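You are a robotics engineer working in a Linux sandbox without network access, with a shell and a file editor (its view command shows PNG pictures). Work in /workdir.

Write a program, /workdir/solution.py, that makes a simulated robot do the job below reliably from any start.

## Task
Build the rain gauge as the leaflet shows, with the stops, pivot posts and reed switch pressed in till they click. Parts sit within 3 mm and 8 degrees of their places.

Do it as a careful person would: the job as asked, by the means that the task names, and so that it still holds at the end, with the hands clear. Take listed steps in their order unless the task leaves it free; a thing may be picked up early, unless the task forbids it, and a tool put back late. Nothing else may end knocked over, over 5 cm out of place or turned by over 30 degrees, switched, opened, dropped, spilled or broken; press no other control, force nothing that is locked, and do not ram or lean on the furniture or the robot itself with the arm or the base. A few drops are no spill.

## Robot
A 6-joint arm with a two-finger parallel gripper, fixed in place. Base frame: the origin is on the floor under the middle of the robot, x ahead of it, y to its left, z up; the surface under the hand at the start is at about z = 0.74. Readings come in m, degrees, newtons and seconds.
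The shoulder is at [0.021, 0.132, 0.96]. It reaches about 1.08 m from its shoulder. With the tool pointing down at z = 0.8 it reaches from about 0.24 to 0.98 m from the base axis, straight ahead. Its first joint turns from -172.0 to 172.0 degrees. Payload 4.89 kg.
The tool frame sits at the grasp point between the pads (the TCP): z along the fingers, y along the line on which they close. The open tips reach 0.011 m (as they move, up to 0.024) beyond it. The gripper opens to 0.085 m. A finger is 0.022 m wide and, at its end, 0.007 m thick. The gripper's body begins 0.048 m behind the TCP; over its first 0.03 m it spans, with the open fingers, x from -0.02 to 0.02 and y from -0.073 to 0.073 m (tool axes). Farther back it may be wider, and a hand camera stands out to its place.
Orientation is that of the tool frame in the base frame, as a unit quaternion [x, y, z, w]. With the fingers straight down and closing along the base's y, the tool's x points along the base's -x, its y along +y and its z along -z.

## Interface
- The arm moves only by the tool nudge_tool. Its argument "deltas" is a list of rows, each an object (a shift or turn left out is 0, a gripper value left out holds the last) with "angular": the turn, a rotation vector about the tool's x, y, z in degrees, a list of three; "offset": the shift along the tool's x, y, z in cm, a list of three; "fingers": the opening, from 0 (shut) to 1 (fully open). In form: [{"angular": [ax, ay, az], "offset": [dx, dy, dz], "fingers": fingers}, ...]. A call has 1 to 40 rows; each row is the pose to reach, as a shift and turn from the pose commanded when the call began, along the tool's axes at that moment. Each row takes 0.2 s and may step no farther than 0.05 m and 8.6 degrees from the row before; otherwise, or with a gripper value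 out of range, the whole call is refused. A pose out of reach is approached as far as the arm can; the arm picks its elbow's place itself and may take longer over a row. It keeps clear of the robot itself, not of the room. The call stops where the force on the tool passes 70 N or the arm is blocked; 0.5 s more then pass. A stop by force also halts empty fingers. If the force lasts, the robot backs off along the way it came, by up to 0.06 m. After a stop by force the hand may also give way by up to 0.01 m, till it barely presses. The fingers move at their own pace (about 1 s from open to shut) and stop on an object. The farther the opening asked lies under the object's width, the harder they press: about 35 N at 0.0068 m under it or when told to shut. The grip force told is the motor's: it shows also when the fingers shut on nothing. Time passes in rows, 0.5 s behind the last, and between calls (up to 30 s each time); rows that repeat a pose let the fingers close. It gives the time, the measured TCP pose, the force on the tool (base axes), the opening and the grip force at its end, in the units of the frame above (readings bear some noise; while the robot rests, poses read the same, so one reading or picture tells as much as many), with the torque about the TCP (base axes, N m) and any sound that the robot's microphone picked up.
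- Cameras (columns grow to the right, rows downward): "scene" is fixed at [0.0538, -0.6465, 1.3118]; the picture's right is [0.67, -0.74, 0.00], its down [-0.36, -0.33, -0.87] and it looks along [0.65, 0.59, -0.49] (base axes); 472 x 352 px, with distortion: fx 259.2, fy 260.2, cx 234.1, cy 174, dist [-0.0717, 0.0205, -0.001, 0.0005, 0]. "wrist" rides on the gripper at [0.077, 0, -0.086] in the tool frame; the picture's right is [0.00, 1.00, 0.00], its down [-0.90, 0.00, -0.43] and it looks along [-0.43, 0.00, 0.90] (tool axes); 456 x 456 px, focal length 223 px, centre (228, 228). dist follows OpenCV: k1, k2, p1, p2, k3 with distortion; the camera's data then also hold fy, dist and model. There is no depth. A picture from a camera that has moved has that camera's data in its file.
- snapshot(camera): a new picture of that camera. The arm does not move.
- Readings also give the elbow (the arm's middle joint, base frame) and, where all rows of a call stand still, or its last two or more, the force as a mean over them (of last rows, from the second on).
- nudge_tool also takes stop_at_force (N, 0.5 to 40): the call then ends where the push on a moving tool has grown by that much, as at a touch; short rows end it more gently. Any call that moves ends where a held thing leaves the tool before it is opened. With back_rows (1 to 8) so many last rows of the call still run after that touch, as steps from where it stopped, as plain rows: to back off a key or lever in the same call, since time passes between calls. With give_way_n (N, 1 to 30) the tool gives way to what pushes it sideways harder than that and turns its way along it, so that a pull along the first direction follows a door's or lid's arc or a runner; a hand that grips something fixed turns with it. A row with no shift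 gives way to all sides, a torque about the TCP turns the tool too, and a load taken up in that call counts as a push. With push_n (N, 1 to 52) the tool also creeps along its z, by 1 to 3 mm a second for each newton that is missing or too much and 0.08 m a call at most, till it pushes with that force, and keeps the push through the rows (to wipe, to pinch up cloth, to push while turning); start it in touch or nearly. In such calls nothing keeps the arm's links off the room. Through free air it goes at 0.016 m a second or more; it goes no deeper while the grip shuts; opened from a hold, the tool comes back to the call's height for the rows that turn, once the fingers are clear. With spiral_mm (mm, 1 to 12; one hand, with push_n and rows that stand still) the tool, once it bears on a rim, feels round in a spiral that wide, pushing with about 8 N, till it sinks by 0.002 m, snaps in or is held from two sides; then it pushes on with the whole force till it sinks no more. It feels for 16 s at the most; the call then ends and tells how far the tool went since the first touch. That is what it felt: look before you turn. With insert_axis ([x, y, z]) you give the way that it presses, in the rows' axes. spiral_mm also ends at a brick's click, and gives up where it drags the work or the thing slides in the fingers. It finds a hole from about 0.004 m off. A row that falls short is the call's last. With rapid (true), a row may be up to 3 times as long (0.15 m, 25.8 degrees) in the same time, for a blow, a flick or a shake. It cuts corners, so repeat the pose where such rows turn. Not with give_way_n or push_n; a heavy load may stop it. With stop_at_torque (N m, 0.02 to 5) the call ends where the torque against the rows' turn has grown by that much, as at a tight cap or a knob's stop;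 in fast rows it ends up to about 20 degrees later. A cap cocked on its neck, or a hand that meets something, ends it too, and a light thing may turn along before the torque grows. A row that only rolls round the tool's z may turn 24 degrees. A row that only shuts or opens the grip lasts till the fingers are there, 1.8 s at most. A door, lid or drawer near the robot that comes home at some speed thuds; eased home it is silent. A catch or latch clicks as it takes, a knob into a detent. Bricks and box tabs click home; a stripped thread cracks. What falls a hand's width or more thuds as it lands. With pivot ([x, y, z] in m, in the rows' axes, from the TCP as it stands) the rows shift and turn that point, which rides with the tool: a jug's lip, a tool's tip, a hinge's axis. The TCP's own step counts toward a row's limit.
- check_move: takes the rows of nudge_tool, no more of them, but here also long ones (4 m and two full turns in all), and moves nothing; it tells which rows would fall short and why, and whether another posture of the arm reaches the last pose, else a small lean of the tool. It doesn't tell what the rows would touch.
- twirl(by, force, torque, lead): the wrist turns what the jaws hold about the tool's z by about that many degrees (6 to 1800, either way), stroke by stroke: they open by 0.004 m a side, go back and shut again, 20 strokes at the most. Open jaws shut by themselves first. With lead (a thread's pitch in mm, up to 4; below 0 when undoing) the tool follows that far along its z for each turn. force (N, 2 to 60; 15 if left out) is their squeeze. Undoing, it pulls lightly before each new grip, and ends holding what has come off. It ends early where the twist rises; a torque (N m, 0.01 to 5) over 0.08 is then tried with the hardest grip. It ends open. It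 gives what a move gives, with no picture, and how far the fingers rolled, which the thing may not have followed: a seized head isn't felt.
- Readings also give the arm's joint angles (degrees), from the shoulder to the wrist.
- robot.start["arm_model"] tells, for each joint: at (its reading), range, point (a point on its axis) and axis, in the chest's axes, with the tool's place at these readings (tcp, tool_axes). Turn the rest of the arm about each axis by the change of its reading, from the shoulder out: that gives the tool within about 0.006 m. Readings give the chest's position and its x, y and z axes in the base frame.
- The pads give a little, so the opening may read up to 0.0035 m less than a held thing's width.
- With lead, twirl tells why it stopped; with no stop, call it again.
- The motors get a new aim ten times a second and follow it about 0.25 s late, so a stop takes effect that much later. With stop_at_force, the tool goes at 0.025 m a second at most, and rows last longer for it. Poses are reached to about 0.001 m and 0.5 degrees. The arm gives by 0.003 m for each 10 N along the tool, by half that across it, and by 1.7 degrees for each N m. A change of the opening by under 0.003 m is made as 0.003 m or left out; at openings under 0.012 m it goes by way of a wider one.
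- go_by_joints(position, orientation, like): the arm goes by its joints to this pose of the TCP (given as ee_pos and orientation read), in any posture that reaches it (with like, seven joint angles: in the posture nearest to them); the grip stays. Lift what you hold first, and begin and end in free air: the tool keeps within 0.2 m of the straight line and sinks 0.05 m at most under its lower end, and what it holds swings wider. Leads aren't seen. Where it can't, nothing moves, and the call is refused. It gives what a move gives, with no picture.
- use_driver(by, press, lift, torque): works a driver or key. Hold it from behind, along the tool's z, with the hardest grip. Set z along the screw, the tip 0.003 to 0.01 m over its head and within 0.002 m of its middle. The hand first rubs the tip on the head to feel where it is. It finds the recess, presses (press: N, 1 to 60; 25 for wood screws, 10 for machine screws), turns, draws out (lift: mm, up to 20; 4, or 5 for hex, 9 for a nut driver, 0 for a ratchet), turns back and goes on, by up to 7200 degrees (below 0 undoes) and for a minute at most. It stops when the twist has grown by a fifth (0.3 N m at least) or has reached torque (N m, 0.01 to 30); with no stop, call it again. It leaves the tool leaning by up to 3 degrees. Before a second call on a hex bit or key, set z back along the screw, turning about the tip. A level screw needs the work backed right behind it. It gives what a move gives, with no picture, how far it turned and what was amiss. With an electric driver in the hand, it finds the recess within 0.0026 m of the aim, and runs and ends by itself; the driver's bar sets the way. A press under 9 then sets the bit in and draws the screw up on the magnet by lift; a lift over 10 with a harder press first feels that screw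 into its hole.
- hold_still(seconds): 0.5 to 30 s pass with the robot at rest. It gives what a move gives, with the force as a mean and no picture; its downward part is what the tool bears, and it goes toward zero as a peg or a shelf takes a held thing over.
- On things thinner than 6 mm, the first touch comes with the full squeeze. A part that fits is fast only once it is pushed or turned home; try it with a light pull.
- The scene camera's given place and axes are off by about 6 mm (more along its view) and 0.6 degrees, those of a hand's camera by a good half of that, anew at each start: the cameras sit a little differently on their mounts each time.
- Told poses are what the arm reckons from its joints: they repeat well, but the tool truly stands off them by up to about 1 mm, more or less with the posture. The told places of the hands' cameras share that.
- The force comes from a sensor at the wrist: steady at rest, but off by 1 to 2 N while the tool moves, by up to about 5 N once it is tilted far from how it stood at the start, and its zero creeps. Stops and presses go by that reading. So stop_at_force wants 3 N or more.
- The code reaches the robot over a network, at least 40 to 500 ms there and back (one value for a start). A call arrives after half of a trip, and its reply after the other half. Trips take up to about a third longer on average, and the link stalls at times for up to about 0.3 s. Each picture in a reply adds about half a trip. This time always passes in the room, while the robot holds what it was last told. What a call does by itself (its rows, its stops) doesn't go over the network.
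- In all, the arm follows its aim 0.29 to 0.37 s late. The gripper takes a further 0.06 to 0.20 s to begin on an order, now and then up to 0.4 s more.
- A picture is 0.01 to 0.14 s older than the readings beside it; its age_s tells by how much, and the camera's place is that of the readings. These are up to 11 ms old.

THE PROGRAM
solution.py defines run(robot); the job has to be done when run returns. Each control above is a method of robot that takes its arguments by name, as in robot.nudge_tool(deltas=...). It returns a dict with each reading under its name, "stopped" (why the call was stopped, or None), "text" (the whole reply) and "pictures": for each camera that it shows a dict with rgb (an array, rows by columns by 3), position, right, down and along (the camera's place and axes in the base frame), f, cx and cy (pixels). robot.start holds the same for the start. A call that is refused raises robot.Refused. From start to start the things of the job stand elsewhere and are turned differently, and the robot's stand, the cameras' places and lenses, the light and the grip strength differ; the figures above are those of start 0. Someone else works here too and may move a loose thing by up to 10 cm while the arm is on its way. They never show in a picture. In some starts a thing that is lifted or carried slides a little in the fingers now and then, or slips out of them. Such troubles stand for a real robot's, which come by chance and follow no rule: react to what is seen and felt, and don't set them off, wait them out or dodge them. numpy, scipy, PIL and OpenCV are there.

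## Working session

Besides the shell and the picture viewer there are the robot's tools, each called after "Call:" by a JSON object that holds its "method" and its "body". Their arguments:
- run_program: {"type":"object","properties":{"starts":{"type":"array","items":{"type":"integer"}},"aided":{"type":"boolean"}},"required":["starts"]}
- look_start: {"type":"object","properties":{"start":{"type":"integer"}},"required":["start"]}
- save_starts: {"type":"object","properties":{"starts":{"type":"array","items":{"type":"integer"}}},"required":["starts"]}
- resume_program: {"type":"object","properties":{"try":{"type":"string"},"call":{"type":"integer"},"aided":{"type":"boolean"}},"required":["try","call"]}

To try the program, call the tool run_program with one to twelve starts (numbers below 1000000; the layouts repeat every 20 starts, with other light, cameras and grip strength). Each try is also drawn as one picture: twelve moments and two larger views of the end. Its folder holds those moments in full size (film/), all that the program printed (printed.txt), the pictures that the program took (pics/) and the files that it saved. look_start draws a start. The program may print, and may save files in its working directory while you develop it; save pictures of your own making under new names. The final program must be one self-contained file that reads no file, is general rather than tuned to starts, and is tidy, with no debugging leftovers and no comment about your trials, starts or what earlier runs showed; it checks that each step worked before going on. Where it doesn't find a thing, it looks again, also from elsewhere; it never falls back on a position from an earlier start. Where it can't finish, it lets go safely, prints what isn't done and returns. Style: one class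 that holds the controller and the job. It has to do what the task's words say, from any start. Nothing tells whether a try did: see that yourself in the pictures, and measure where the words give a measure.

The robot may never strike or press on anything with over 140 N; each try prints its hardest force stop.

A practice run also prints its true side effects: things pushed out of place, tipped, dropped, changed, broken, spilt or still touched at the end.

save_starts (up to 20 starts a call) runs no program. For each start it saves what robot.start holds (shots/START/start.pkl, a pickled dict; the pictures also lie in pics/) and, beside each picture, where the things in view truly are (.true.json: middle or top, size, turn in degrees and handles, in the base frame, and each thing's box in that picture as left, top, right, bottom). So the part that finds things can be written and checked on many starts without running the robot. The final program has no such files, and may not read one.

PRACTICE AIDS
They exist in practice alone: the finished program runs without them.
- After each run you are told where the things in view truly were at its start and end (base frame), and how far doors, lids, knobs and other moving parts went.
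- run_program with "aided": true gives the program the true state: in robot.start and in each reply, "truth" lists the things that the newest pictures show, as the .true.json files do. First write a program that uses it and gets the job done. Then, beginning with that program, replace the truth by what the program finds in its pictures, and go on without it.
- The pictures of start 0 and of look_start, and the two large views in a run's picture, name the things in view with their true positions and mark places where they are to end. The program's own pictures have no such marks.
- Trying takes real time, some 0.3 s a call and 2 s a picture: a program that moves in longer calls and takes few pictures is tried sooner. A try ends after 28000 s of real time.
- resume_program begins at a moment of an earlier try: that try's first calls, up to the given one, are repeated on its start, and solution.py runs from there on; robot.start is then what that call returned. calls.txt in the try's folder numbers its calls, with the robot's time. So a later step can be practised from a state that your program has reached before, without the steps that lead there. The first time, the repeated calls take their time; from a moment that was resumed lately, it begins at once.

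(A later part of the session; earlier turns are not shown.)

```bash
cd /workdir && cat src/c_vision.py src/d_find.py
```

```text
# ---------------------------------------------------------------- fitting shapes to pictures

def make_view(picture, tool, width, correction, white=None):
    """A picture of the wrist camera with its pose, the pixels that the hand leaves clear, and its colours."""
    axes = Rotation.from_matrix(np.column_stack([picture[key] for key in ("right", "down", "along")]))
    told = pose(picture["position"], axes.as_matrix())
    view = SimpleNamespace(told=told, camera=told @ correction, f=picture["f"], white=white,
                           centre=np.array([picture["cx"], picture["cy"]]) - 0.5,
                           rgb=cv2.GaussianBlur(picture["rgb"].astype(np.float32), (0, 0), 0.5))
    hand = np.ones(view.rgb.shape[:2], np.uint8)
    hand[1:-1, 1:-1] = 0
    for corners in hand_pieces(width)[:-2]:
        pixels = np.clip(project(view, apply(tool, corners.reshape(-1, 3))), -5000, 5000)
        cv2.fillConvexPoly(hand, cv2.convexHull(np.rint(pixels).astype(np.int32)), 1)
    margin = 2 if correction[:3, 3].any() else 14
    view.clear = 1 - cv2.dilate(hand, np.ones((2 * margin + 1,) * 2, np.uint8)).astype(np.float32)
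    if white is None:
        view.white = np.median(view.rgb[:len(hand) // 3].reshape(-1, 3), axis=0)
    view.hsv = cv2.cvtColor(view.rgb * (0.7 / view.white), cv2.COLOR_RGB2HSV)
    return view


def project(view, points):
    local = (np.asarray(points) - view.camera[:3, 3]) @ view.camera[:3, :3]
    return view.centre + view.f * local[..., :2] / np.maximum(local[..., 2:], 1e-3)


def read_at(image, pixels):
    """Bilinear samples of an image at an array (rows, columns, 2) of pixel positions."""
    pixels = pixels.astype(np.float32)
    return cv2.remap(image, pixels[..., 0], pixels[..., 1], cv2.INTER_LINEAR)


def in_sight(view, points):
    """Which points fall on clear pixels of the picture."""
    if not len(points):
        return np.zeros(0, bool)
    return read_pixels(view.clear, project(view, points)) > 0.5


def read_pixels(image, pixels):
    index = np.clip(pixels + 0.5, 0, np.array(image.shape[1::-1]) - 1).astype(np.intp)
    return image[index[..., 1], index[..., 0]]


def hidden(shape, eye, points):
    """Which points the shape hides from the eye; all in the shape's frame."""
    rays = shape.triangles - eye
    rays = rays[(shape.normals * rays[:, 0]).sum(1) < -1e-12]
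    if not len(rays) or not len(points):
        return np.zeros(len(points), bool)
    dual = np.cross(np.roll(rays, 1, 1), np.roll(rays, 2, 1))
    dual /= (dual[:, 0] * rays[:, 0]).sum(1)[:, None, None]
    sight = (points - eye).T
    a, b, c = dual[:, 0] @ sight, dual[:, 1] @ sight, dual[:, 2] @ sight
    return ((a >= 0) & (b >= 0) & (c >= 0) & (a + b + c > 1.003)).any(0)


def outline(shape, eye, spacing, most=700):
    """Points on the edges and contours that the eye sees, and their directions, in the shape's frame."""
    start, end, left, right = shape.edges.transpose(1, 0, 2)
    sight = eye - start
    left, right = (left * sight).sum(1) > 0, (right * sight).sum(1) > 0
    index = np.flatnonzero((left != right) | (shape.sharp & left))
    along = end[index] - start[index]
    length = np.linalg.norm(np.cross(along, unit(sight[index])), axis=1)
    total = np.cumsum(length)
    spacing = max(spacing, total[-1] / most)
    marks = np.arange(spacing / 2, total[-1], spacing)
    k = np.searchsorted(total, marks)
    points = end[index[k]] - along[k] * ((total[k] - marks) / length[k])[:, None]
    seen = ~hidden(shape, eye, points)
    return points[seen], unit(along[k][seen])


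def covered(eye, points, covers):
    """Which points lie behind one of the covers, given as (shape, pose) pairs."""
    result = np.zeros(len(points), bool)
    rays = unit(points - eye)
    for shape, where in covers:
        near = np.linalg.norm(np.cross(where[:3, 3] - eye, rays), axis=1) < shape.radius
        if near.any():
            back = inverse(where)
            result[near] |= hidden(shape, apply(back, eye), apply(back, points[near]))
    return result


def seen_edges(shape, where, view, covers=(), spacing=1.5):
    """The outline of a shape that shows in a view past the covers, in the shape's frame."""
    eye = apply(inverse(where), view.camera[:3, 3])
    points, along = outline(shape, eye, spacing * np.linalg.norm(eye) / view.f)
    world = apply(where, points)
    seen = in_sight(view, world)
    seen[seen] = ~covered(view.camera[:3, 3], world[seen], covers)
    return points[seen], along[seen]


def share_seen(shape, where, view, covers):
    """How much of the shape lies in the picture and not behind the hand or a cover."""
    points = apply(where, shape.points[::5])
    return (in_sight(view, points) & ~covered(view.camera[:3, 3], points, covers)).mean()


def edge_normals(view, points, along):
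    pixels = project(view, points)
    tangent = unit(project(view, points + along * 1e-4) - pixels)
    return pixels, tangent[:, ::-1] * (1, -1)


def edge_offsets(view, points, along, reach):
    """For edge points: how far across the edge (pixels) the picture shows one, how strongly, and
    how that offset changes when the point moves."""
    pixels, normal = edge_normals(view, points, along)
    steps = np.arange(-np.ceil(2 * reach) - 1.5, np.ceil(2 * reach) + 1.75, 0.5)
    profile = read_at(view.rgb, pixels[:, None] + normal[:, None] * steps[:, None])
    slope = np.linalg.norm(profile[:, 2:] - profile[:, :-2], axis=2)
    before, middle, after = slope[:, :-2], slope[:, 1:-1], slope[:, 2:]
    bend = np.minimum(before - 2 * middle + after, -1e-6)
    offset = steps[2:-2] + 0.25 * (before - after) / bend
    contrast = middle / (profile.mean((1, 2))[:, None] + 30)
    strength = np.where((middle > before) & (middle >= after), contrast / (contrast + 0.15), 0)
    best = np.arange(len(points)), np.argmax(strength ** 2 * np.exp(-0.5 * (offset / reach) ** 2), 1)
    local = (points - view.camera[:3, 3]) @ view.camera[:3, :3]
    lever = np.column_stack([normal, -(normal * local[:, :2]).sum(1) / local[:, 2]]) * view.f / local[:, 2:]
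    strength = strength[best]
    return np.where(strength > 0, offset[best], 0), strength, lever @ view.camera[:3, :3].T


def edge_weights(offset, strength, reach):
    return strength ** 2 / (1 + (offset / (0.6 * reach)) ** 2) ** 2


def calibrate(shape, where, views, correction, reaches):
    """Fits the level shape's pose and the correction to the camera's mount to many views."""
    stiffness = np.diag([1e3, 1e3, 1e3, 1e12, 1e12, 1, 1e6, 1e6, 1e6, 3e5, 3e5, 3e5])
    for reach in reaches:
        for view in views:
            view.camera = view.told @ correction
        outlines = [seen_edges(shape, where, view) for view in views]
        for _ in range(3):
            mount = np.r_[np.zeros(6), correction[:3, 3], Rotation.from_matrix(correction[:3, :3]).as_rotvec()]
            matrix, vector = stiffness.copy(), -stiffness @ mount
            for view, (points, along) in zip(views, outlines):
                if len(points):
                    points, axes = apply(where, points), view.told[:3, :3]
                    offset, strength, lever = edge_offsets(view, points, along @ where[:3, :3].T, reach)
                    slope = np.hstack([lever, np.cross(points - where[:3, 3], lever), -lever @ axes,
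                                       -np.cross(points - view.camera[:3, 3], lever) @ axes])
                    weight = edge_weights(offset, strength, reach)
                    matrix += slope.T @ (slope * weight[:, None])
                    vector += slope.T @ (weight * offset)
            step = np.linalg.solve(matrix, vector)
            where, correction = twisted(where, step[:6]), twisted(correction, step[6:])
            for view in views:
                view.camera = view.told @ correction
    return where, correction


def fit(shape, where, views, reaches, covers=(), leeway=None):
    """Draws a shape's pose onto the edges in the views. The rows of leeway are the twists that are
    allowed, each of about its likely size."""
    if leeway is None:
        leeway = 6 * MM * np.diag([1] * 3 + [1.5 / shape.radius] * 3)
    leeway = np.array(leeway)
    damping = 2e5 * np.diag([1] * 3 + [shape.radius ** 2 / 2] * 3)
    used = np.zeros(len(leeway))
    for reach in reaches:
        outlines = [seen_edges(shape, where, view, covers) for view in views]
        for _ in range(3):
            matrix, vector = damping.copy(), np.zeros(6)
            for view, (points, along) in zip(views, outlines):
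                if len(points):
                    points = apply(where, points)
                    offset, strength, lever = edge_offsets(view, points, along @ where[:3, :3].T, reach)
                    slope = np.hstack([lever, np.cross(points - where[:3, 3], lever)])
                    weight = edge_weights(offset, strength, reach)
                    matrix += slope.T @ (slope * weight[:, None])
                    vector += slope.T @ (weight * offset)
            step = np.linalg.solve(leeway @ matrix @ leeway.T + 2 * np.eye(len(used)), leeway @ vector - 2 * used)
            where, used = twisted(where, step @ leeway), used + step
    return where


def level_leeway(shift, degrees):
    """Twists for fit: shifts in any direction, and a turn about the vertical."""
    return np.diag([shift] * 3 + [0, 0, np.radians(degrees)])[[0, 1, 2, 5]]


def sight_leeway(view, where, shift):
    """Twists for fit: shifts across the line of sight."""
    return shift * np.hstack([swing(Z, where[:3, 3] - view.camera[:3, 3]).T[:2], np.zeros((2, 3))])


def edge_support(shape, where, views, covers=()):
    """For each point of the outline in sight, how well (0 to 1) the pictures show an edge there."""
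    support = [np.zeros(0)]
    for view in views:
        points, along = seen_edges(shape, where, view, covers)
        if len(points):
            points, along = apply(where, points), along @ where[:3, :3].T
            offset, strength, _ = edge_offsets(view, points, along, 1)
            crosswise = np.cross(along, unit(points - view.camera[:3, 3]))
            noise = edge_offsets(view, points, crosswise, 1)[1]
            support.append(np.minimum(1, 2 * strength) * np.exp(-0.5 * (offset / 0.8) ** 2)
                           * np.clip(1.5 - noise / (strength + 1e-6), 0, 1))
    return np.concatenate(support)


def painted(view, colour):
    """How surely (0 to 1) each pixel has that colour."""
    low, high, least = colour
    hue, saturation, value = view.hsv.transpose(2, 0, 1)
    off = np.abs((hue - (low + high) / 2 + 180) % 360 - 180) - (high - low) / 2
    return (np.clip(0.5 - off / 6, 0, 1) * np.clip(0.5 + (saturation - least) / 0.1, 0, 1)
            * np.clip(value / 0.06 - 1, 0, 1))


def silhouette(view, items):
    """The pixels that the (shape, pose) pairs fill."""
    mask = np.zeros(view.clear.shape, np.uint8)
    for shape, where in items:
        eye = apply(inverse(where), view.camera[:3, 3])
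        pixels = project(view, apply(where, shape.triangles[(shape.normals * (eye - shape.triangles[:, 0])).sum(1) > 0]))
        shown = (pixels.max(1) > 0).all(1) & (pixels.min(1) < len(mask)).all(1) & (np.abs(pixels).max((1, 2)) < 3000)
        for corners in np.rint(pixels[shown] * 8).astype(np.int32):
            cv2.fillConvexPoly(mask, corners, 1, shift=3)
    return mask


def edge_map(view, colour, blur):
    """For eight directions, how well (about -0.3 to 0.7) each pixel serves as an edge across it."""
    image = view.rgb / (cv2.blur(view.rgb.mean(2), (9, 9))[..., None] + 30)
    if colour:
        image = np.dstack([0.4 * image, painted(view, colour)])
    image = cv2.GaussianBlur(image, (0, 0), blur)
    dx, dy = (cv2.Sobel(image, -1, k, 1 - k, scale=(0.3 + blur) / 8) for k in (1, 0))
    products = np.dstack([np.einsum("ijk,ijk->ij", a, b) for a, b in ((dx, dx), (dx, dy), (dy, dy))])
    a = np.arange(8, dtype=np.float32) * np.pi / 8
    slopes = np.sqrt(np.abs(products @ np.array([np.cos(a) ** 2, np.sin(2 * a), np.sin(a) ** 2])))
    contrast = np.maximum(slopes - np.roll(slopes, 4, 2), 0)
    return ((contrast / (contrast + 0.06) - 0.3) * view.clear[..., None]).astype(np.float16)


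def sweep(shape, rotations, spots, views, maps, relief, samples=60):
    """Rests the shape on the relief at all the spots, for each rotation; gives each rotation's best
    pose, the best first."""
    found = []
    for rotation in rotations:
        low = shape.points @ rotation.T
        low = low[np.argsort(low[:, 2])[:max(80, len(low) // 2)]][::1 + len(low) // 200]
        origins = np.column_stack([spots, np.zeros(len(spots))])
        origins[:, 2] = -gap(relief, origins[:, None] + low)
        middle, score = np.median(origins, axis=0), np.zeros(len(spots))
        for view, edges in zip(views, maps):
            eye = (view.camera[:3, 3] - middle) @ rotation
            points, along = outline(shape, eye, shape.radius * 10 / samples, 3 * samples)
            points = points @ rotation.T
            normal = edge_normals(view, middle + points, along @ rotation.T)[1]
            direction = np.rint(np.arctan2(normal[:, 1], normal[:, 0]) * 8 / np.pi).astype(int) % 8
            index = np.clip(project(view, origins[:, None] + points) + 0.5, 0, len(edges) - 1).astype(np.intp)
            score += edges[index[..., 1], index[..., 0], direction].sum(1, dtype=float)
        found.append((score.max(), pose(origins[score.argmax()], rotation)))
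    return sorted(found, key=lambda item: -item[0])


def spots_around(centre, radius, step):
    steps = np.arange(-(radius // step), radius // step + 1) * step
    offsets = np.array(list(product(steps, steps)))
    return centre[:2] + offsets[np.linalg.norm(offsets, axis=1) <= radius + step / 2]


# ---------------------------------------------------------------- finding parts

SEARCH_ORDER = [SPIKE, BODY, FUNNEL, BUCKET, FILTER, POST, SWITCH, STOP, LEVEL, SCREEN]


def spot_base(view, table):
    """The base's pose in a view from high up, tried behind each red spot; None if it isn't there."""
    red = cv2.GaussianBlur(painted(view, SWITCH.colour) * view.clear, (0, 0), 2)
    maps, board, found = [edge_map(view, None, 0.8)], np.full(MAP_CELLS, table + 10 * MM, np.float32), []
    for row, column in np.argwhere((red == cv2.dilate(red, np.ones((15, 15)))) & (red > 0.08))[:30]:
        ray = view.camera[:3, :3] @ np.r_[((column, row) - view.centre) / view.f, 1]
        socket = view.camera[:3, 3] + ray * (table + 25 * MM - view.camera[2, 3]) / min(ray[2], -0.1)
        for rotation in (turn(Z, angle) for angle in range(-48, 49, 4)):
            spots = spots_around(socket - rotation @ SWITCH.seats[0][:3, 3], 12 * MM, 2 * MM)
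            found += sweep(BASE, [rotation], spots, [view], maps, board, 120)
    if found:
        where = fit(BASE, max(found, key=lambda item: item[0])[1], [view], (3, 2, 1), (), level_leeway(3 * MM, 3))
        if edge_support(BASE, where, [view]).mean() > 0.42 and share_seen(BASE, where, view, ()) > 0.8:
            return where
    return None


def is_large(kind):
    return kind.shape.radius > 45 * MM


def attitudes(kind, tilts, step):
    """Rotations of a part with its axis leaning by the given angles, about step degrees apart."""
    rolls = [0] if kind.is_round else np.arange(0, 180, step)
    return [turn(Z, yaw) @ turn(Y, tilt) @ turn(Z, roll) for tilt in tilts for roll in rolls
            for yaw in np.linspace(0, 360, max(1, round(360 * np.sin(np.radians(tilt)) / step)), endpoint=False)]


def resting_attitudes(kind):
    step = np.degrees(3 * MM / kind.shape.radius)
    if is_large(kind):
        return attitudes(kind, [0], step) + (attitudes(kind, [12, 25], 10) if kind.is_round else [])
    lying = [turn(Z, yaw) @ turn(Y, 90) @ turn(Z, roll)
             for yaw in np.arange(0, 360, step) for roll in ([0] if kind.is_round else [0, 90])]
    return attitudes(kind, [0, 180], step) + lying


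def best_views(views, point, count):
    """The nearest views that show the point, from different sides."""
    around = point + 10 * MM * np.array([X, -X, Y, -Y])
    seeing = [view for view in views if in_sight(view, around).sum() >= 3]
    return sorted(seeing, key=lambda view: np.linalg.norm(view.camera[:3, 3] - point))[:count]


def cue(view, kind):
    """How much each pixel looks as if it belonged to such a part."""
    if kind.colour:
        return painted(view, kind.colour)
    if kind is SCREEN:
        grey = np.log(view.rgb.mean(2) + 30)
        corners = np.sqrt(np.abs(cv2.cornerMinEigenVal(grey, 7)))
        return corners / (corners + 0.05) * np.clip((0.4 - cv2.blur(view.hsv[..., 1], (7, 7))) / 0.15, 0, 1)
    return np.clip((0.45 - view.hsv[..., 2]) / 0.1, 0, 1) * np.clip((0.2 - view.hsv[..., 1]) / 0.08, 0, 1)


def likely_spots(kind, views, relief, spots, known, count):
    """Those of the spots where the views agree best that such a part may lie."""
    if kind is BODY:
        return scan(kind, views, relief, spots)[:count]
    size = np.ptp(kind.shape.corners, axis=0).min() / 2
    points = np.column_stack([spots, np.zeros(len(spots))])
    points[:, 2] = cv2.medianBlur(relief, 5)[cells(points)] + size
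    votes, weights = np.zeros(len(spots)), np.full(len(spots), 0.3)
    for view in views:
        distance = view.camera[2, 3] - points[:, 2].min()
        pixels = project(view, points)
        weight = read_pixels(view.clear, pixels) * (distance / np.linalg.norm(points - view.camera[:3, 3], axis=1)) ** 2
        explained = cv2.dilate(silhouette(view, known), np.ones((7, 7), np.uint8))
        if kind is FILTER or kind is SCREEN:
            explained |= cloth_pixels(view)
        unexplained = cue(view, kind) * view.clear * (1 - explained)
        blurred = cv2.GaussianBlur(unexplained, (0, 0), 0.6 * size * view.f / distance)
        votes += weight * read_pixels(blurred, pixels)
        weights += weight
    votes /= weights
    peaks = []
    while len(peaks) < count and votes.max() > 0.06:
        peaks.append(points[votes.argmax()])
        votes[np.linalg.norm(spots - peaks[-1][:2], axis=1) < 1.3 * kind.shape.radius] = 0
    return peaks


def scan(kind, views, relief, spots):
    """Tries an upright part all over the spots, patch by patch; gives the best places first."""
    maps = {id(view): edge_map(view, kind.colour, 2.5) for view in views}
    found = []
    for centre in np.unique(np.rint(spots / (70 * MM)), axis=0) * 70 * MM:
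        chosen = best_views(views, np.r_[centre, relief.min() + 60 * MM], 4)
        if chosen:
            found.append(sweep(kind.shape, [np.eye(3)], spots_around(centre, 50 * MM, 5 * MM), chosen,
                               [maps[id(view)] for view in chosen], relief, 120)[0])
    return [where[:3, 3] for _, where in sorted(found, key=lambda item: -item[0])]


def cloth_pixels(view):
    """The pixels of any large, strongly coloured thing."""
    coloured = cv2.morphologyEx((view.hsv[..., 1] > 0.45).astype(np.uint8), cv2.MORPH_CLOSE, np.ones((5, 5)))
    cloth = cv2.morphologyEx(coloured, cv2.MORPH_OPEN, np.ones((33, 33)))
    for _ in range(30):
        cloth = cv2.dilate(cloth, np.ones((3, 3))) & coloured
    return cv2.dilate(cloth, np.ones((7, 7)))


def cloth_relief(views, base):
    """A relief of the table with whatever large, strongly coloured thing lies on it beside the board."""
    step, table = 10, base[2, 3] + TABLE
    grid = np.mgrid[:MAP_CELLS[0]:step, :MAP_CELLS[1]:step, 5:160:step].transpose(1, 2, 3, 0) * MM
    points = grid + np.r_[MAP_CORNER + step * MM / 2, table]
    seen, missed = np.zeros((2, *grid.shape[:3]))
    for view in views:
        pixels = project(view, points)
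        clear = read_pixels(view.clear, pixels)
        seen += clear
        missed += clear * (1 - read_pixels(cloth_pixels(view), pixels))
    filled = missed <= 0.1 * seen
    x, y, _ = np.abs(apply(inverse(base), points[:, :, 0]) - (40 * MM, 0, 0)).transpose(2, 0, 1)
    filled[..., 0] &= (seen[..., 0] >= 2) & ((x > 0.17) | (y > 0.37))
    height = ndimage.grey_closing(np.cumprod(filled, axis=2).sum(2), 3) * step * MM
    return np.kron(table + height, np.ones((step, step))).astype(np.float32)


def colour_overlap(kind, where, views, covers):
    """The share that the part's silhouette and the patch of its colour have in common."""
    common = total = 1e-6
    for view in views:
        inside = silhouette(view, [(kind.coloured, where)])
        rows, columns = np.nonzero(cv2.dilate(inside, np.ones((11, 11), np.uint8)) * view.clear)
        rays = np.column_stack([(np.column_stack([columns, rows]) - view.centre) / view.f, np.ones(len(rows))])
        points = apply(view.camera, rays * apply(inverse(view.camera), where[:3, 3])[2])
        seen = ~covered(view.camera[:3, 3], points, covers)
        paint, inside = painted(view, kind.colour)[rows, columns][seen], inside[rows, columns][seen]
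        common += np.minimum(paint, inside).sum()
        total += np.maximum(paint, inside).sum()
    return common / total if total > 30 else 0


def upturned(where):
    return where @ pose(rotation=turn(X, 180))


def mark_shown(kind, where, views):
    """From -1 to 1: whether the end that the pose calls the top is blank or marked; 0 if it isn't seen."""
    dark, light, least = kind.mark
    a = np.arange(24) * np.pi / 12
    circles = apply(where, np.array([[(r * np.cos(b), r * np.sin(b), 7) for b in a] for r in (dark, light)]) * MM)
    total, weights = 0, 0.1
    for view in views:
        weight = unit(view.camera[:3, 3] - where[:3, 3]) @ where[:3, 2] - 0.3
        if weight > 0 and in_sight(view, circles[1]).all():
            inner, outer = np.median(read_at(view.rgb, project(view, circles)).mean(2), axis=1)
            total += weight * np.clip((1 - inner / outer) / least - 1, -1, 1)
            weights += weight
    return total / weights


def right_way_up(kind, where, views):
    """From -1 to 1: whether the marks say that the pose has the part's two ends swapped, or right."""
    return np.clip(mark_shown(kind, where, views) - mark_shown(kind, upturned(where), views), -1, 1)


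def likeness(kind, where, views, covers):
    """How well (0 to 1) the views show such a part at that pose."""
    support = edge_support(kind.shape, where, views, covers)
    edges = support.sum() / (len(support) + 30)
    if kind.colour:
        return (edges + colour_overlap(kind, where, views, covers)) / 2
    return edges + (0.15 * max(0, mark_shown(kind, where, views)) if kind.mark else 0)


def refine(kind, where, views, covers, reaches):
    """Fits a part's pose; one that comes out nearly square to the table is set square."""
    where = fit(kind.shape, where, views, reaches, covers)
    if kind.mark and right_way_up(kind, where, views) < -0.2:
        where = fit(kind.shape, upturned(where), views, reaches[-2:], covers)
    up = where[2, :3]
    square = np.sign(up) * (np.abs(up) == np.abs(up).max())
    if kind.is_round and abs(up[2]) < 0.7:
        square = unit(up * (1, 1, 0))
    if np.radians(angle_between(up, square)) * kind.shape.radius < 1.5 * MM:
        where = pose(where[:3, 3], where[:3, :3] @ swing(square, up))
        where = fit(kind.shape, where, views, (1,), covers, level_leeway(3 * MM, 10))
    return where


def rests_on(relief, kind, where):
    """Whether a part at that pose neither floats over the relief nor is sunk into it."""
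    points = apply(where, kind.shape.points)
    gaps = points[:, 2] - relief[cells(points)]
    return gaps.min() < 4 * MM and (gaps < -2.5 * MM).mean() < 0.15


def locate(kind, centre, radius, views, relief, covers, guesses=()):
    """The likeliest pose of a part near centre and its likeness; guesses are poses known to be possible."""
    large = is_large(kind)
    maps = [edge_map(view, kind.colour, 1.8 if large else 0.8) for view in views]
    spots = spots_around(centre, radius, max(radius / 9, (3.5 if large else 1.5) * MM))
    reaches = (5, 3, 2, 1) if large else (2.5, 1.5, 1)

    def judged(starts):
        poses = [refine(kind, where, views, covers, reaches) for where in starts]
        return [(likeness(kind, where, views, covers), where) for where in poses]

    results = [(score + 0.03, where) for (score, where), guess in zip(judged(guesses), guesses)
               if np.linalg.norm(where[:3, 3] - guess[:3, 3]) < 3 * MM]
    for rotations in (resting_attitudes(kind), attitudes(kind, np.arange(22.5, 180, 22.5), 22.5)):
        if max((score for score, _ in results), default=0) < 1.25 * least_likeness(kind):
            ranked = sweep(kind.shape, rotations, spots, views, maps, relief, 120 if large else 60)
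            starts = []
            for _, where in ranked[:40]:
                if len(starts) < 6 and not any(alike(kind, where, other) for other in starts):
                    starts.append(where)
            results += [result for result in judged(starts) if rests_on(relief, kind, result[1])]
    return max(results, key=lambda result: result[0], default=(0, None))


def misfit(kind, a, b):
    """The distance and the angle between two poses of a part, its symmetry allowed for."""
    angle = angle_between(a[:3, 2], b[:3, 2])
    if not kind.is_round:
        angle = max(angle, 90 - abs(90 - angle_between(a[:3, 0], b[:3, 0])))
    return distance_between(a, b), angle


def alike(kind, a, b):
    distance, angle = misfit(kind, a, b)
    return distance + np.radians(angle) * kind.shape.radius < 6 * MM


def least_likeness(kind):
    """The likeness from which on a part counts as seen."""
    return 0.55 if kind.colour and not is_large(kind) else 0.45 if kind is SCREEN else 0.33
```

```bash
cd /workdir && cat src/e_plan.py; cat dev/hooks.py dev/first.py dev/make.sh dev/replay.py
```

```text
# ---------------------------------------------------------------- planning

DOWN = np.diag([-1.0, 1, -1])
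STRETCH_RANGE = 0.27, 0.795
ROLL_LIMIT = 166
HEADROOM = 0.57
WRIST_RADIUS = 55 * MM
HOVER = 30 * MM
RELEASE = 7 * MM


def make_room(relief):
    """The relief, grown by the margins that the pads, the hand and the wrist keep."""
    return SimpleNamespace(relief=relief, pads=widened(relief, 1), roomy=widened(relief, 3), hand=widened(relief, 6),
                           wrist=widened(relief, round(WRIST_RADIUS / MM)), ceiling=relief.min() + HEADROOM)


def arm_clearance(room, tool):
    """How far the wrist stands over everything; far below zero where the arm can't take that pose."""
    stretch, roll, wrist = arm_posture(tool)
    if not STRETCH_RANGE[0] < stretch < STRETCH_RANGE[1] or abs(roll) > ROLL_LIMIT or wrist[:, 2].max() > room.ceiling:
        return -1
    return gap(room.wrist, wrist) - WRIST_RADIUS


def clearance(room, tool, width, pad_relief=None):
    """How far the hand and the wrist stand over everything."""
    pads, rest = hand_points(round(width / MM) * MM)
    return min(gap(room.pads if pad_relief is None else pad_relief, apply(tool, pads)),
               gap(room.hand, apply(tool, rest)) - 3 * MM, arm_clearance(room, tool))


def lean_of(rotations):
    """How far, in degrees, tools with these rotations lean from pointing straight down."""
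    return np.degrees(np.arccos(np.clip(-rotations[..., 2, 2], -1, 1)))


def way_out(tool):
    """The direction nearest to straight up in which open fingers slide off a part."""
    return unit(Z - tool[2, 1] * tool[:3, 1])


def pad_places(faces, slant):
    """For a hand that slants about its closing line: the tool's possible positions in the part's frame,
    and for each a cost that grows as the pads cover less of the faces."""
    axes = turn(Y, slant) @ DOWN
    middle = Z * (faces.low + faces.high) / 2
    face = np.array([(x, 0, z) for x in np.unique(np.linspace(-faces.depth, faces.depth, 7))
                     for z in np.linspace(faces.low, faces.high, 17)]) - middle
    face = (face @ axes)[:, ::2]
    aside, beyond = np.mgrid[-14:14.5:1, -8:16:1].reshape(2, -1, 1) * MM
    touched = (np.abs(face[:, 0] + aside) < PAD_HALF_WIDTH - 0.4 * MM) & (face[:, 1] < beyond - 0.4 * MM)
    share = touched / np.maximum(touched.sum(1, keepdims=True), 1)
    length = np.sqrt(12 * np.abs(share @ face ** 2 - (share @ face) ** 2).sum(1))
    cost = 1 - length / length.max() + 0.5 * (1 - touched.mean(1)) + (15 * np.abs(aside) + 10 * beyond)[:, 0]
    positions = middle - aside * axes[:, 0] - (tip_reach(faces.width) - beyond) * axes[:, 2]
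    return positions[length > 4.5 * MM], cost[length > 4.5 * MM]


def fouls_fingers(kind, hold, width, opening):
    """Whether something of the part other than the gripped faces is in the hand's way."""
    x, y, z = apply(inverse(hold), kind.shape.points).T
    x, y, tip = np.abs(x), np.abs(y), tip_reach(width)
    pads = (x < PAD_HALF_WIDTH + MM) & (z < tip + 1.5 * MM) & (y > width / 2 + 1.6 * MM) & (y < opening / 2 + 14 * MM)
    return (pads | (x < 24 * MM) & (y < 50 * MM) & (z < -45 * MM)).any()


def spins(kind, where):
    """All poses in which the part looks the same as at the given one."""
    return [where @ pose(rotation=turn(Z, angle)) for angle in range(0, 360, 15 if kind.is_round else 180)]


def lean_costs(poses, rotation, limit):
    """For a hand turned thus on a part at each of the poses: a cost for its lean and for a slanting closing line."""
    axes = poses[:, :3, :3] @ rotation
    return np.where(lean_of(axes) < 61, (lean_of(axes) / limit) ** 2 + 1.5 * np.abs(axes[:, 2, 1]), np.inf)


def stance_costs(room, poses, costs, rotation, origins, width, opening, now):
    """Costs, by pose of the part and by place of the tool on it; infinite where the tips or the arm have no room."""
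    tips = np.array(list(product(np.linspace(-1, 1, 6) * PAD_HALF_WIDTH,
                                 [s * y for s in SIDES for y in (width / 2, opening / 2 + 7.5 * MM)], [tip_reach(width)])))
    result = np.full((len(poses), len(origins)), np.inf)
    for k in np.flatnonzero(np.isfinite(costs)):
        tool = poses[k] @ pose(origins.mean(0), rotation)
        if arm_clearance(room, tool) > -10 * MM:
            points = apply(poses[k], origins)[:, None] + tips @ tool[:3, :3].T
            roll = arm_posture(tool)[1]
            cramped = np.clip(1 - gap(room.roomy, points) / (2 * MM), 0, 1)
            cost = costs[k] + 0.3 * cramped + (abs(roll) + abs(roll - now)) / 2000
            result[k] = np.where(gap(room.pads, points) > 0.8 * MM, cost, np.inf)
    return result


def first_free(room, poses, costs, hold, width, opening, rise):
    """The cheapest of the part's poses at which the whole hand has room, open, shut and risen: (cost, index)."""
    for k in np.argsort(costs)[:np.isfinite(costs).sum()]:
        tool = poses[k] @ hold
        if (clearance(room, tool, opening) > 0.5 * MM and clearance(room, tool, width) > 0.5 * MM
                and clearance(room, shifted(tool, rise * way_out(tool)), opening) > 0):
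            return costs[k], k
    return np.inf, None


def plan_transfer(kind, where, targets, room, now):
    """The best way to take the part and set it down at one of the target poses, or None."""
    sources, targets, roll_now = np.array(spins(kind, where)), np.array(targets), arm_posture(now)[1]
    holds = []
    for faces, slant in product(kind.grips, range(-175, 181, 5)):
        for bearing, side in product(faces.bearings, SIDES[:2 if faces.radius else 1]):
            rotation = turn(Z, bearing - 90) @ turn(Y, slant) @ DOWN
            take, put = lean_costs(sources, rotation, 75), lean_costs(targets, rotation, 45)
            for spare, extra in zip((16, 8) if faces.radius else (9, 5), (0, 0.4)):
                holds.append((take.min() + put.min() + extra, extra, faces, slant, bearing, side,
                              faces.width + spare * MM, take, put))
    best = SimpleNamespace(cost=np.inf)
    for bound, extra, faces, slant, bearing, side, opening, take, put in sorted(holds, key=lambda hold: hold[0]):
        if bound + 0.15 >= best.cost:
            break
        about, width = turn(Z, bearing - 90), faces.width
        rotation = about @ turn(Y, slant) @ DOWN
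        origins, own = pad_places(faces, slant)
        origins = (origins + side * faces.radius * Y) @ about.T
        take = stance_costs(room, sources, take, rotation, origins, width, opening, roll_now)
        put = stance_costs(room, targets, put, rotation, origins, width, width + RELEASE, 0)
        bounds = own + extra + take.min(0) + put.min(0)
        for n in np.argsort(bounds)[:40]:
            hold = pose(origins[n], rotation)
            if bounds[n] < best.cost and not fouls_fingers(kind, hold, width, opening):
                take_cost, source = first_free(room, sources, take[:, n], hold, width, opening, HOVER)
                if source is not None:
                    put_cost, target = first_free(room, targets, put[:, n], hold, width, width + RELEASE, kind.entry + HOVER)
                    cost = own[n] + extra + take_cost + put_cost
                    if cost < best.cost:
                        best = SimpleNamespace(cost=cost, hold=hold, width=width, opening=opening,
                                               source=sources[source], target=target)
    return best if best.cost < np.inf else None


def handy_attitudes(kind, where, base):
    """Lists of rotations to set a part down in, the handiest first: standing if it can, else lying crosswise."""
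    standing = [base[:3, :3] @ spun[:3, :3] for spun in spins(kind, pose())]
    lying = [base[:3, :3] @ turn(Z, bearing) @ turn(Y, 90) @ spun[:3, :3]
             for bearing in (90, -90, 60, -60) for spun in spins(kind, pose())]
    if not kind.is_round:
        lying += [rotation @ turn(Z, 90) for rotation in lying]
    as_it_is = [turn(Z, bearing) @ where[:3, :3] for bearing in range(0, 360, 30)]
    can_stand = kind.mark or is_large(kind) or kind is FILTER
    return [standing] * bool(can_stand) + [lying] * (not is_large(kind)) + [as_it_is]


def free_places(kind, rotations, room, base):
    """Poses in these rotations on the freest spots of the table before the board."""
    table = room.relief.min()
    freedom = cv2.distanceTransform((room.relief < table + 2 * MM).astype(np.uint8), cv2.DIST_L2, 3) * MM
    spots = apply(base, [(x, y, 0) for x in (-0.18, -0.2, -0.23, -0.26) for y in np.arange(-0.2, 0.21, 0.02)])
    enough = kind.shape.radius + 45 * MM
    merit = np.minimum(freedom[cells(spots)], enough) - 0.02 * np.linalg.norm(spots - base[:3, 3], axis=1)
    spot = spots[merit.argmax()]
    if freedom[cells(spot)] < kind.shape.radius + 10 * MM:
        return []
    return [pose(np.r_[spot[:2], table - (kind.shape.corners @ rotation[2]).min()], rotation) for rotation in rotations]


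def crossing(start, goal, height):
    """Poses from over the start to over the goal at that height or more, the last joint within its range."""
    ends = [np.r_[end[:2, 3], max(end[2, 3], height), end[:3, 2], arm_posture(end)[1]] for end in (start, goal)]
    change = np.abs(ends[1] - ends[0])
    count = int(max(np.linalg.norm(change[:3]) / 0.02, change[6] / 6, angle_between(start[:3, 2], goal[:3, 2]) / 5)) + 1
    return [tool_pose(state[:3], state[3:6], state[6]) for state in np.linspace(*ends, count + 1)]


def plan_route(room, start, goal, width, load):
    """The lowest free crossing from start to goal with the load's points in the hand, or None."""
    lowest = min(start[2, 3], goal[2, 3])
    for height in np.arange(lowest, room.ceiling, 0.012):
        path = crossing(start, goal, height)
        if all(clearance(room, tool, width, room.hand) > 12 * MM
               and gap(room.hand, apply(tool, load)) > 15 * MM for tool in path[1:-1]):
            return path
    return None


def sight_is_free(room, eye, point):
    ray = point + (eye - point) * np.linspace(0.08, 1, 120)[:, None]
    return gap(room.relief, ray) > 0


def plan_view(room, now, point, distance, avoid=(), prefer=None):
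    """A free pose of the tool, near the present one, from which the camera sees the point from about
    that far: not from the directions to avoid, and if it can from the preferred one. Else None."""
    options = []
    roll_now = arm_posture(now)[1]
    leans = [-Z] + [turn(Z, bearing) @ turn(Y, lean) @ -Z for lean in (18, 36) for bearing in range(0, 360, 45)]
    for down, roll in product(leans, roll_now + np.arange(-330, 331, 30)):
        if abs(roll) < ROLL_LIMIT - 10:
            axes = tool_pose(point - 0.1 * down, down, roll)[:3, :3]
            for aside, further in product((0, 0.3, -0.3), (1, 1.3, 1.7)):
                back = -axes @ unit(np.array([-0.3, aside, 1]))
                cost = (angle_between(down, -Z) / 40 + abs(roll - roll_now) / 120 + abs(roll) / 400 + abs(aside)
                        + 3 * (further - 1) + sum(max(0, 32 - angle_between(back, other)) / 6 for other in avoid)
                        + (0 if prefer is None else angle_between(back, prefer) / 12))
                options.append((cost, point + back * distance * further, axes))
    for _, eye, axes in sorted(options, key=lambda option: option[0]):
        tool = pose(eye - axes @ LENS, axes)
        if clearance(room, tool, OPENING, room.hand) > 10 * MM and sight_is_free(room, eye, point):
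            return tool
    return None


# ======== development hooks
import time as _time, pickle as _pickle
_G = GaugeBuilder
_LOG = []
def _mm(v): return '(' + ','.join('%.1f' % x for x in np.asarray(v) * 1000) + ')'
def _rel(self, W): return _mm(apply(inverse(self.base), W[:3, 3])) + ' t%.0f' % angle_between(W[:3, 2], Z)
def _say(self, *a): print('[%d %.0fs c%.0f]' % (self._calls, self.reading.get('time', 0), _time.process_time()), *a, flush=True)
_G._calls = 0
def _wrap(name, after=None, before=None):
    old = getattr(_G, name)
    def new(self, *a, **k):
        b = before(self, *a, **k) if before else None
        r = old(self, *a, **k)
        if after: after(self, r, b, *a, **k)
        return r
    setattr(_G, name, new)
def _send(self, r, b, path, opening=None, **k):
    rd = self.reading
    extra = {x: rd[x] for x in rd if not x.startswith(('joints allow', 'stopped in')) and x not in ('stopped', 'text', 'time', 'ee_pos', 'orientation', 'ft_force', 'torque', 'gripper_width', 'gripper_force', 'joint angles', 'elbow', 'mean force', 'truth', 'pictures', 'chest position', 'chest axes')}
    if k or rd['stopped'] or extra:
        _say(self, '   send', {x: k[x] for x in k if x != 'insert_axis'}, 'left', _mm(path[-1][:3, 3] - self.tool[:3, 3]), 'F', np.round(rd['ft_force'], 1), 'w%.1f' % (rd['gripper_width'] * 1e3), (rd['stopped'] or '').replace('the force on the tool changed by as much as was asked', 'TOUCH')[:90].split(';')[0], extra or '')
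def _count(self, *a, **k): self._calls += 1
_wrap('send', _send, _count)
_mv = make_view
def make_view(picture, *a):
    v = _mv(picture, *a); v.raw = picture['rgb']; return v
def _look(self, v, b):
    self._calls += 1; v.n = len(_LOG); v.tool = self.tool; v.width = self.width
    _LOG.append(dict(raw=v.raw, told=v.told, camera=v.camera, f=v.f, centre=v.centre, tool=self.tool, width=self.width, white=v.white, items=[], base=self.base, call=self._calls,
                     things=[(t.kind.name, t.pose, t.seat) for t in self.things], held=self.held and (self.held.thing.kind.name, self.held.hold)))
_wrap('look', _look)
def _stock(self, r, b):
    _say(self, 'base', _mm(self.base[:3, 3]), 'corr', _mm(self.correction[:3, 3]))
    print('   ', ' | '.join('%s %s %.2f' % (t.kind.name, _rel(self, t.pose), t.likeness) for t in self.things if t.kind is not SPIKE), [round(t.likeness, 2) for t in self.of_kind(SPIKE)])
_wrap('take_stock', _stock)
def _insp(self, views, b, t):
    _say(self, 'inspect', t.kind.name, _rel(self, t.pose), '%.2f' % t.likeness, 'moved', _mm(t.pose[:3, 3] - b[:3, 3]), 'views', [v.n for v in views])
    for v in views: _LOG[v.n]['items'].append((t.kind.name, t.pose))
_wrap('inspect', _insp, lambda self, t: t.pose)
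def _pickb(self, t, p):
    g = p.source @ p.hold
    _say(self, 'pick', t.kind.name, 'lean %.0f roll %.0f cost %.1f open %.0f' % (lean_of(g[:3, :3]), arm_posture(g)[1], p.cost, p.opening * 1e3))
def _pick(self, r, b, t, p): _say(self, '  held w%.1f' % (self.held.width * 1e3), 'view', len(_LOG) - 1)
_wrap('pick', _pick, _pickb)
def _mh(self, r, b, v):
    d = inverse(self.held.hold); o = inverse(b); W = self.tool @ d
    _LOG[v.n]['items'].append((self.held.thing.kind.name, W))
    _say(self, '  hold change (tool)', _mm(d[:3, 3] - o[:3, 3]), '%.1fdeg' % angle_between(d[:3, 2], o[:3, 2]), 'like %.2f' % likeness(self.held.thing.kind, W, [v], ()), 'view', v.n)
_wrap('measure_hold', _mh, lambda self, v: self.held.hold)
def _mho(self, r, b, kind, v):
    _say(self, '  host off', _mm(apply(r, self.base[:3, 3]) - self.base[:3, 3]))
    if kind.host == 'base': _LOG[v.n]['items'].append(('sockets', r @ self.base))
_wrap('measure_host', _mho)
_wrap('let_go', None, lambda self: _say(self, '  let go at', _rel(self, self.tool @ inverse(self.held.hold))))
_wrap('seek', lambda self, r, b, kind, near=None: _say(self, 'seek', kind.name, [(_rel(self, t.pose), round(t.likeness, 2)) for t in self.of_kind(kind)]))
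def run(robot):
    g = _G(robot)
    try:
        g.build()
    finally:
        _say(g, 'end')
        _pickle.dump(_LOG, open('log.pkl', 'wb'))
LEAFLET_STEPS = LEAFLET_STEPS[:3]
#!/bin/bash
# usage: make.sh [extra files...]   (no args: clean solution)
cd /workdir; cat src/*.py "$@" > solution.py; python3 -m py_compile solution.py && wc -l solution.py; rm -rf __pycache__
import sys,time; sys.path.insert(0,'/workdir/dev')
from vis import *
use()
KIND={k.name:k for k in LEAFLET_STEPS}
SHAPE={k.name:k.shape for k in LEAFLET_STEPS}; SHAPE['sockets']=SOCKETS
def log(run):
    L=pickle.load(open(glob.glob(f'/workdir/runs/{run}*/log.pkl')[0],'rb'))
    return L
def view_of(e,corr=None):
    t=e['told']; corr=inverse(t)@e['camera'] if corr is None else corr
    pic=dict(rgb=e['raw'],position=t[:3,3],right=t[:3,0],down=t[:3,1],along=t[:3,2],f=e['f'],cx=e['centre'][0]+.5,cy=e['centre'][1]+.5)
    v=make_view(pic,e['tool'],e['width'],corr,e['white']); v.raw=e['raw']; return v
def builder(L,n,nsurvey=19):
    g=GaugeBuilder(SimpleNamespace(start={})); e=L[n]; g.base=e['base']; g.correction=inverse(e['told'])@e['camera']; g.white=e['white']
    g.reading=dict(ee_pos=e['tool'][:3,3],orientation=Rotation.from_matrix(e['tool'][:3,:3]).as_quat(),gripper_width=e['width'])
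    g.survey_views=[view_of(x,g.correction) for x in L[:nsurvey]]
    g.ground=raise_relief(cloth_relief(g.survey_views,g.base),[(s,g.base) for s in (BOARD,NESTS,LEAFLET)])
    g.things=[SimpleNamespace(kind=KIND[k],pose=p,seat=s,likeness=1,failures=0) for k,p,s in e['things']]
    return g
def draw(view,items,P,r,s):
    u,v=np.round(np.clip(project(view,P),r,455-r))
    im=cv2.getRectSubPix(np.ascontiguousarray(view.raw),(2*r+1,2*r+1),(float(u),float(v)))
    im=cv2.resize(im,None,fx=s,fy=s,interpolation=cv2.INTER_CUBIC)
    for shape,where in items:
        p,_=seen_edges(shape,where,view,spacing=1.5)
        if len(p):
          for q in (project(view,apply(where,p))-[u-r,v-r]+0.5)*s-0.5:
            cv2.circle(im,(int(round(q[0])),int(round(q[1]))),0 if s<5 else 1,(0,255,0) ,-1)
    return im[::-1,::-1].copy()
def show(run,ns,r=50,s=3,cols=4,overlay=True):
    L=log(run); ims=[]
    for n in ns:
        e=L[n]; v=view_of(e); items=[(SHAPE[k],p) for k,p in e['items']]
        P=items[0][1][:3,3] if items else apply(e['tool'],[0,0,0.04])
        im=draw(v,items if overlay else [],P,r,s); cv2.putText(im,str(n),(2,12),0,0.45,(255,0,0),1); ims.append(im)
    montage(ims,cols,'/workdir/pics/m.png')
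def mm(v): return (np.asarray(v)*1000).round(1)
```

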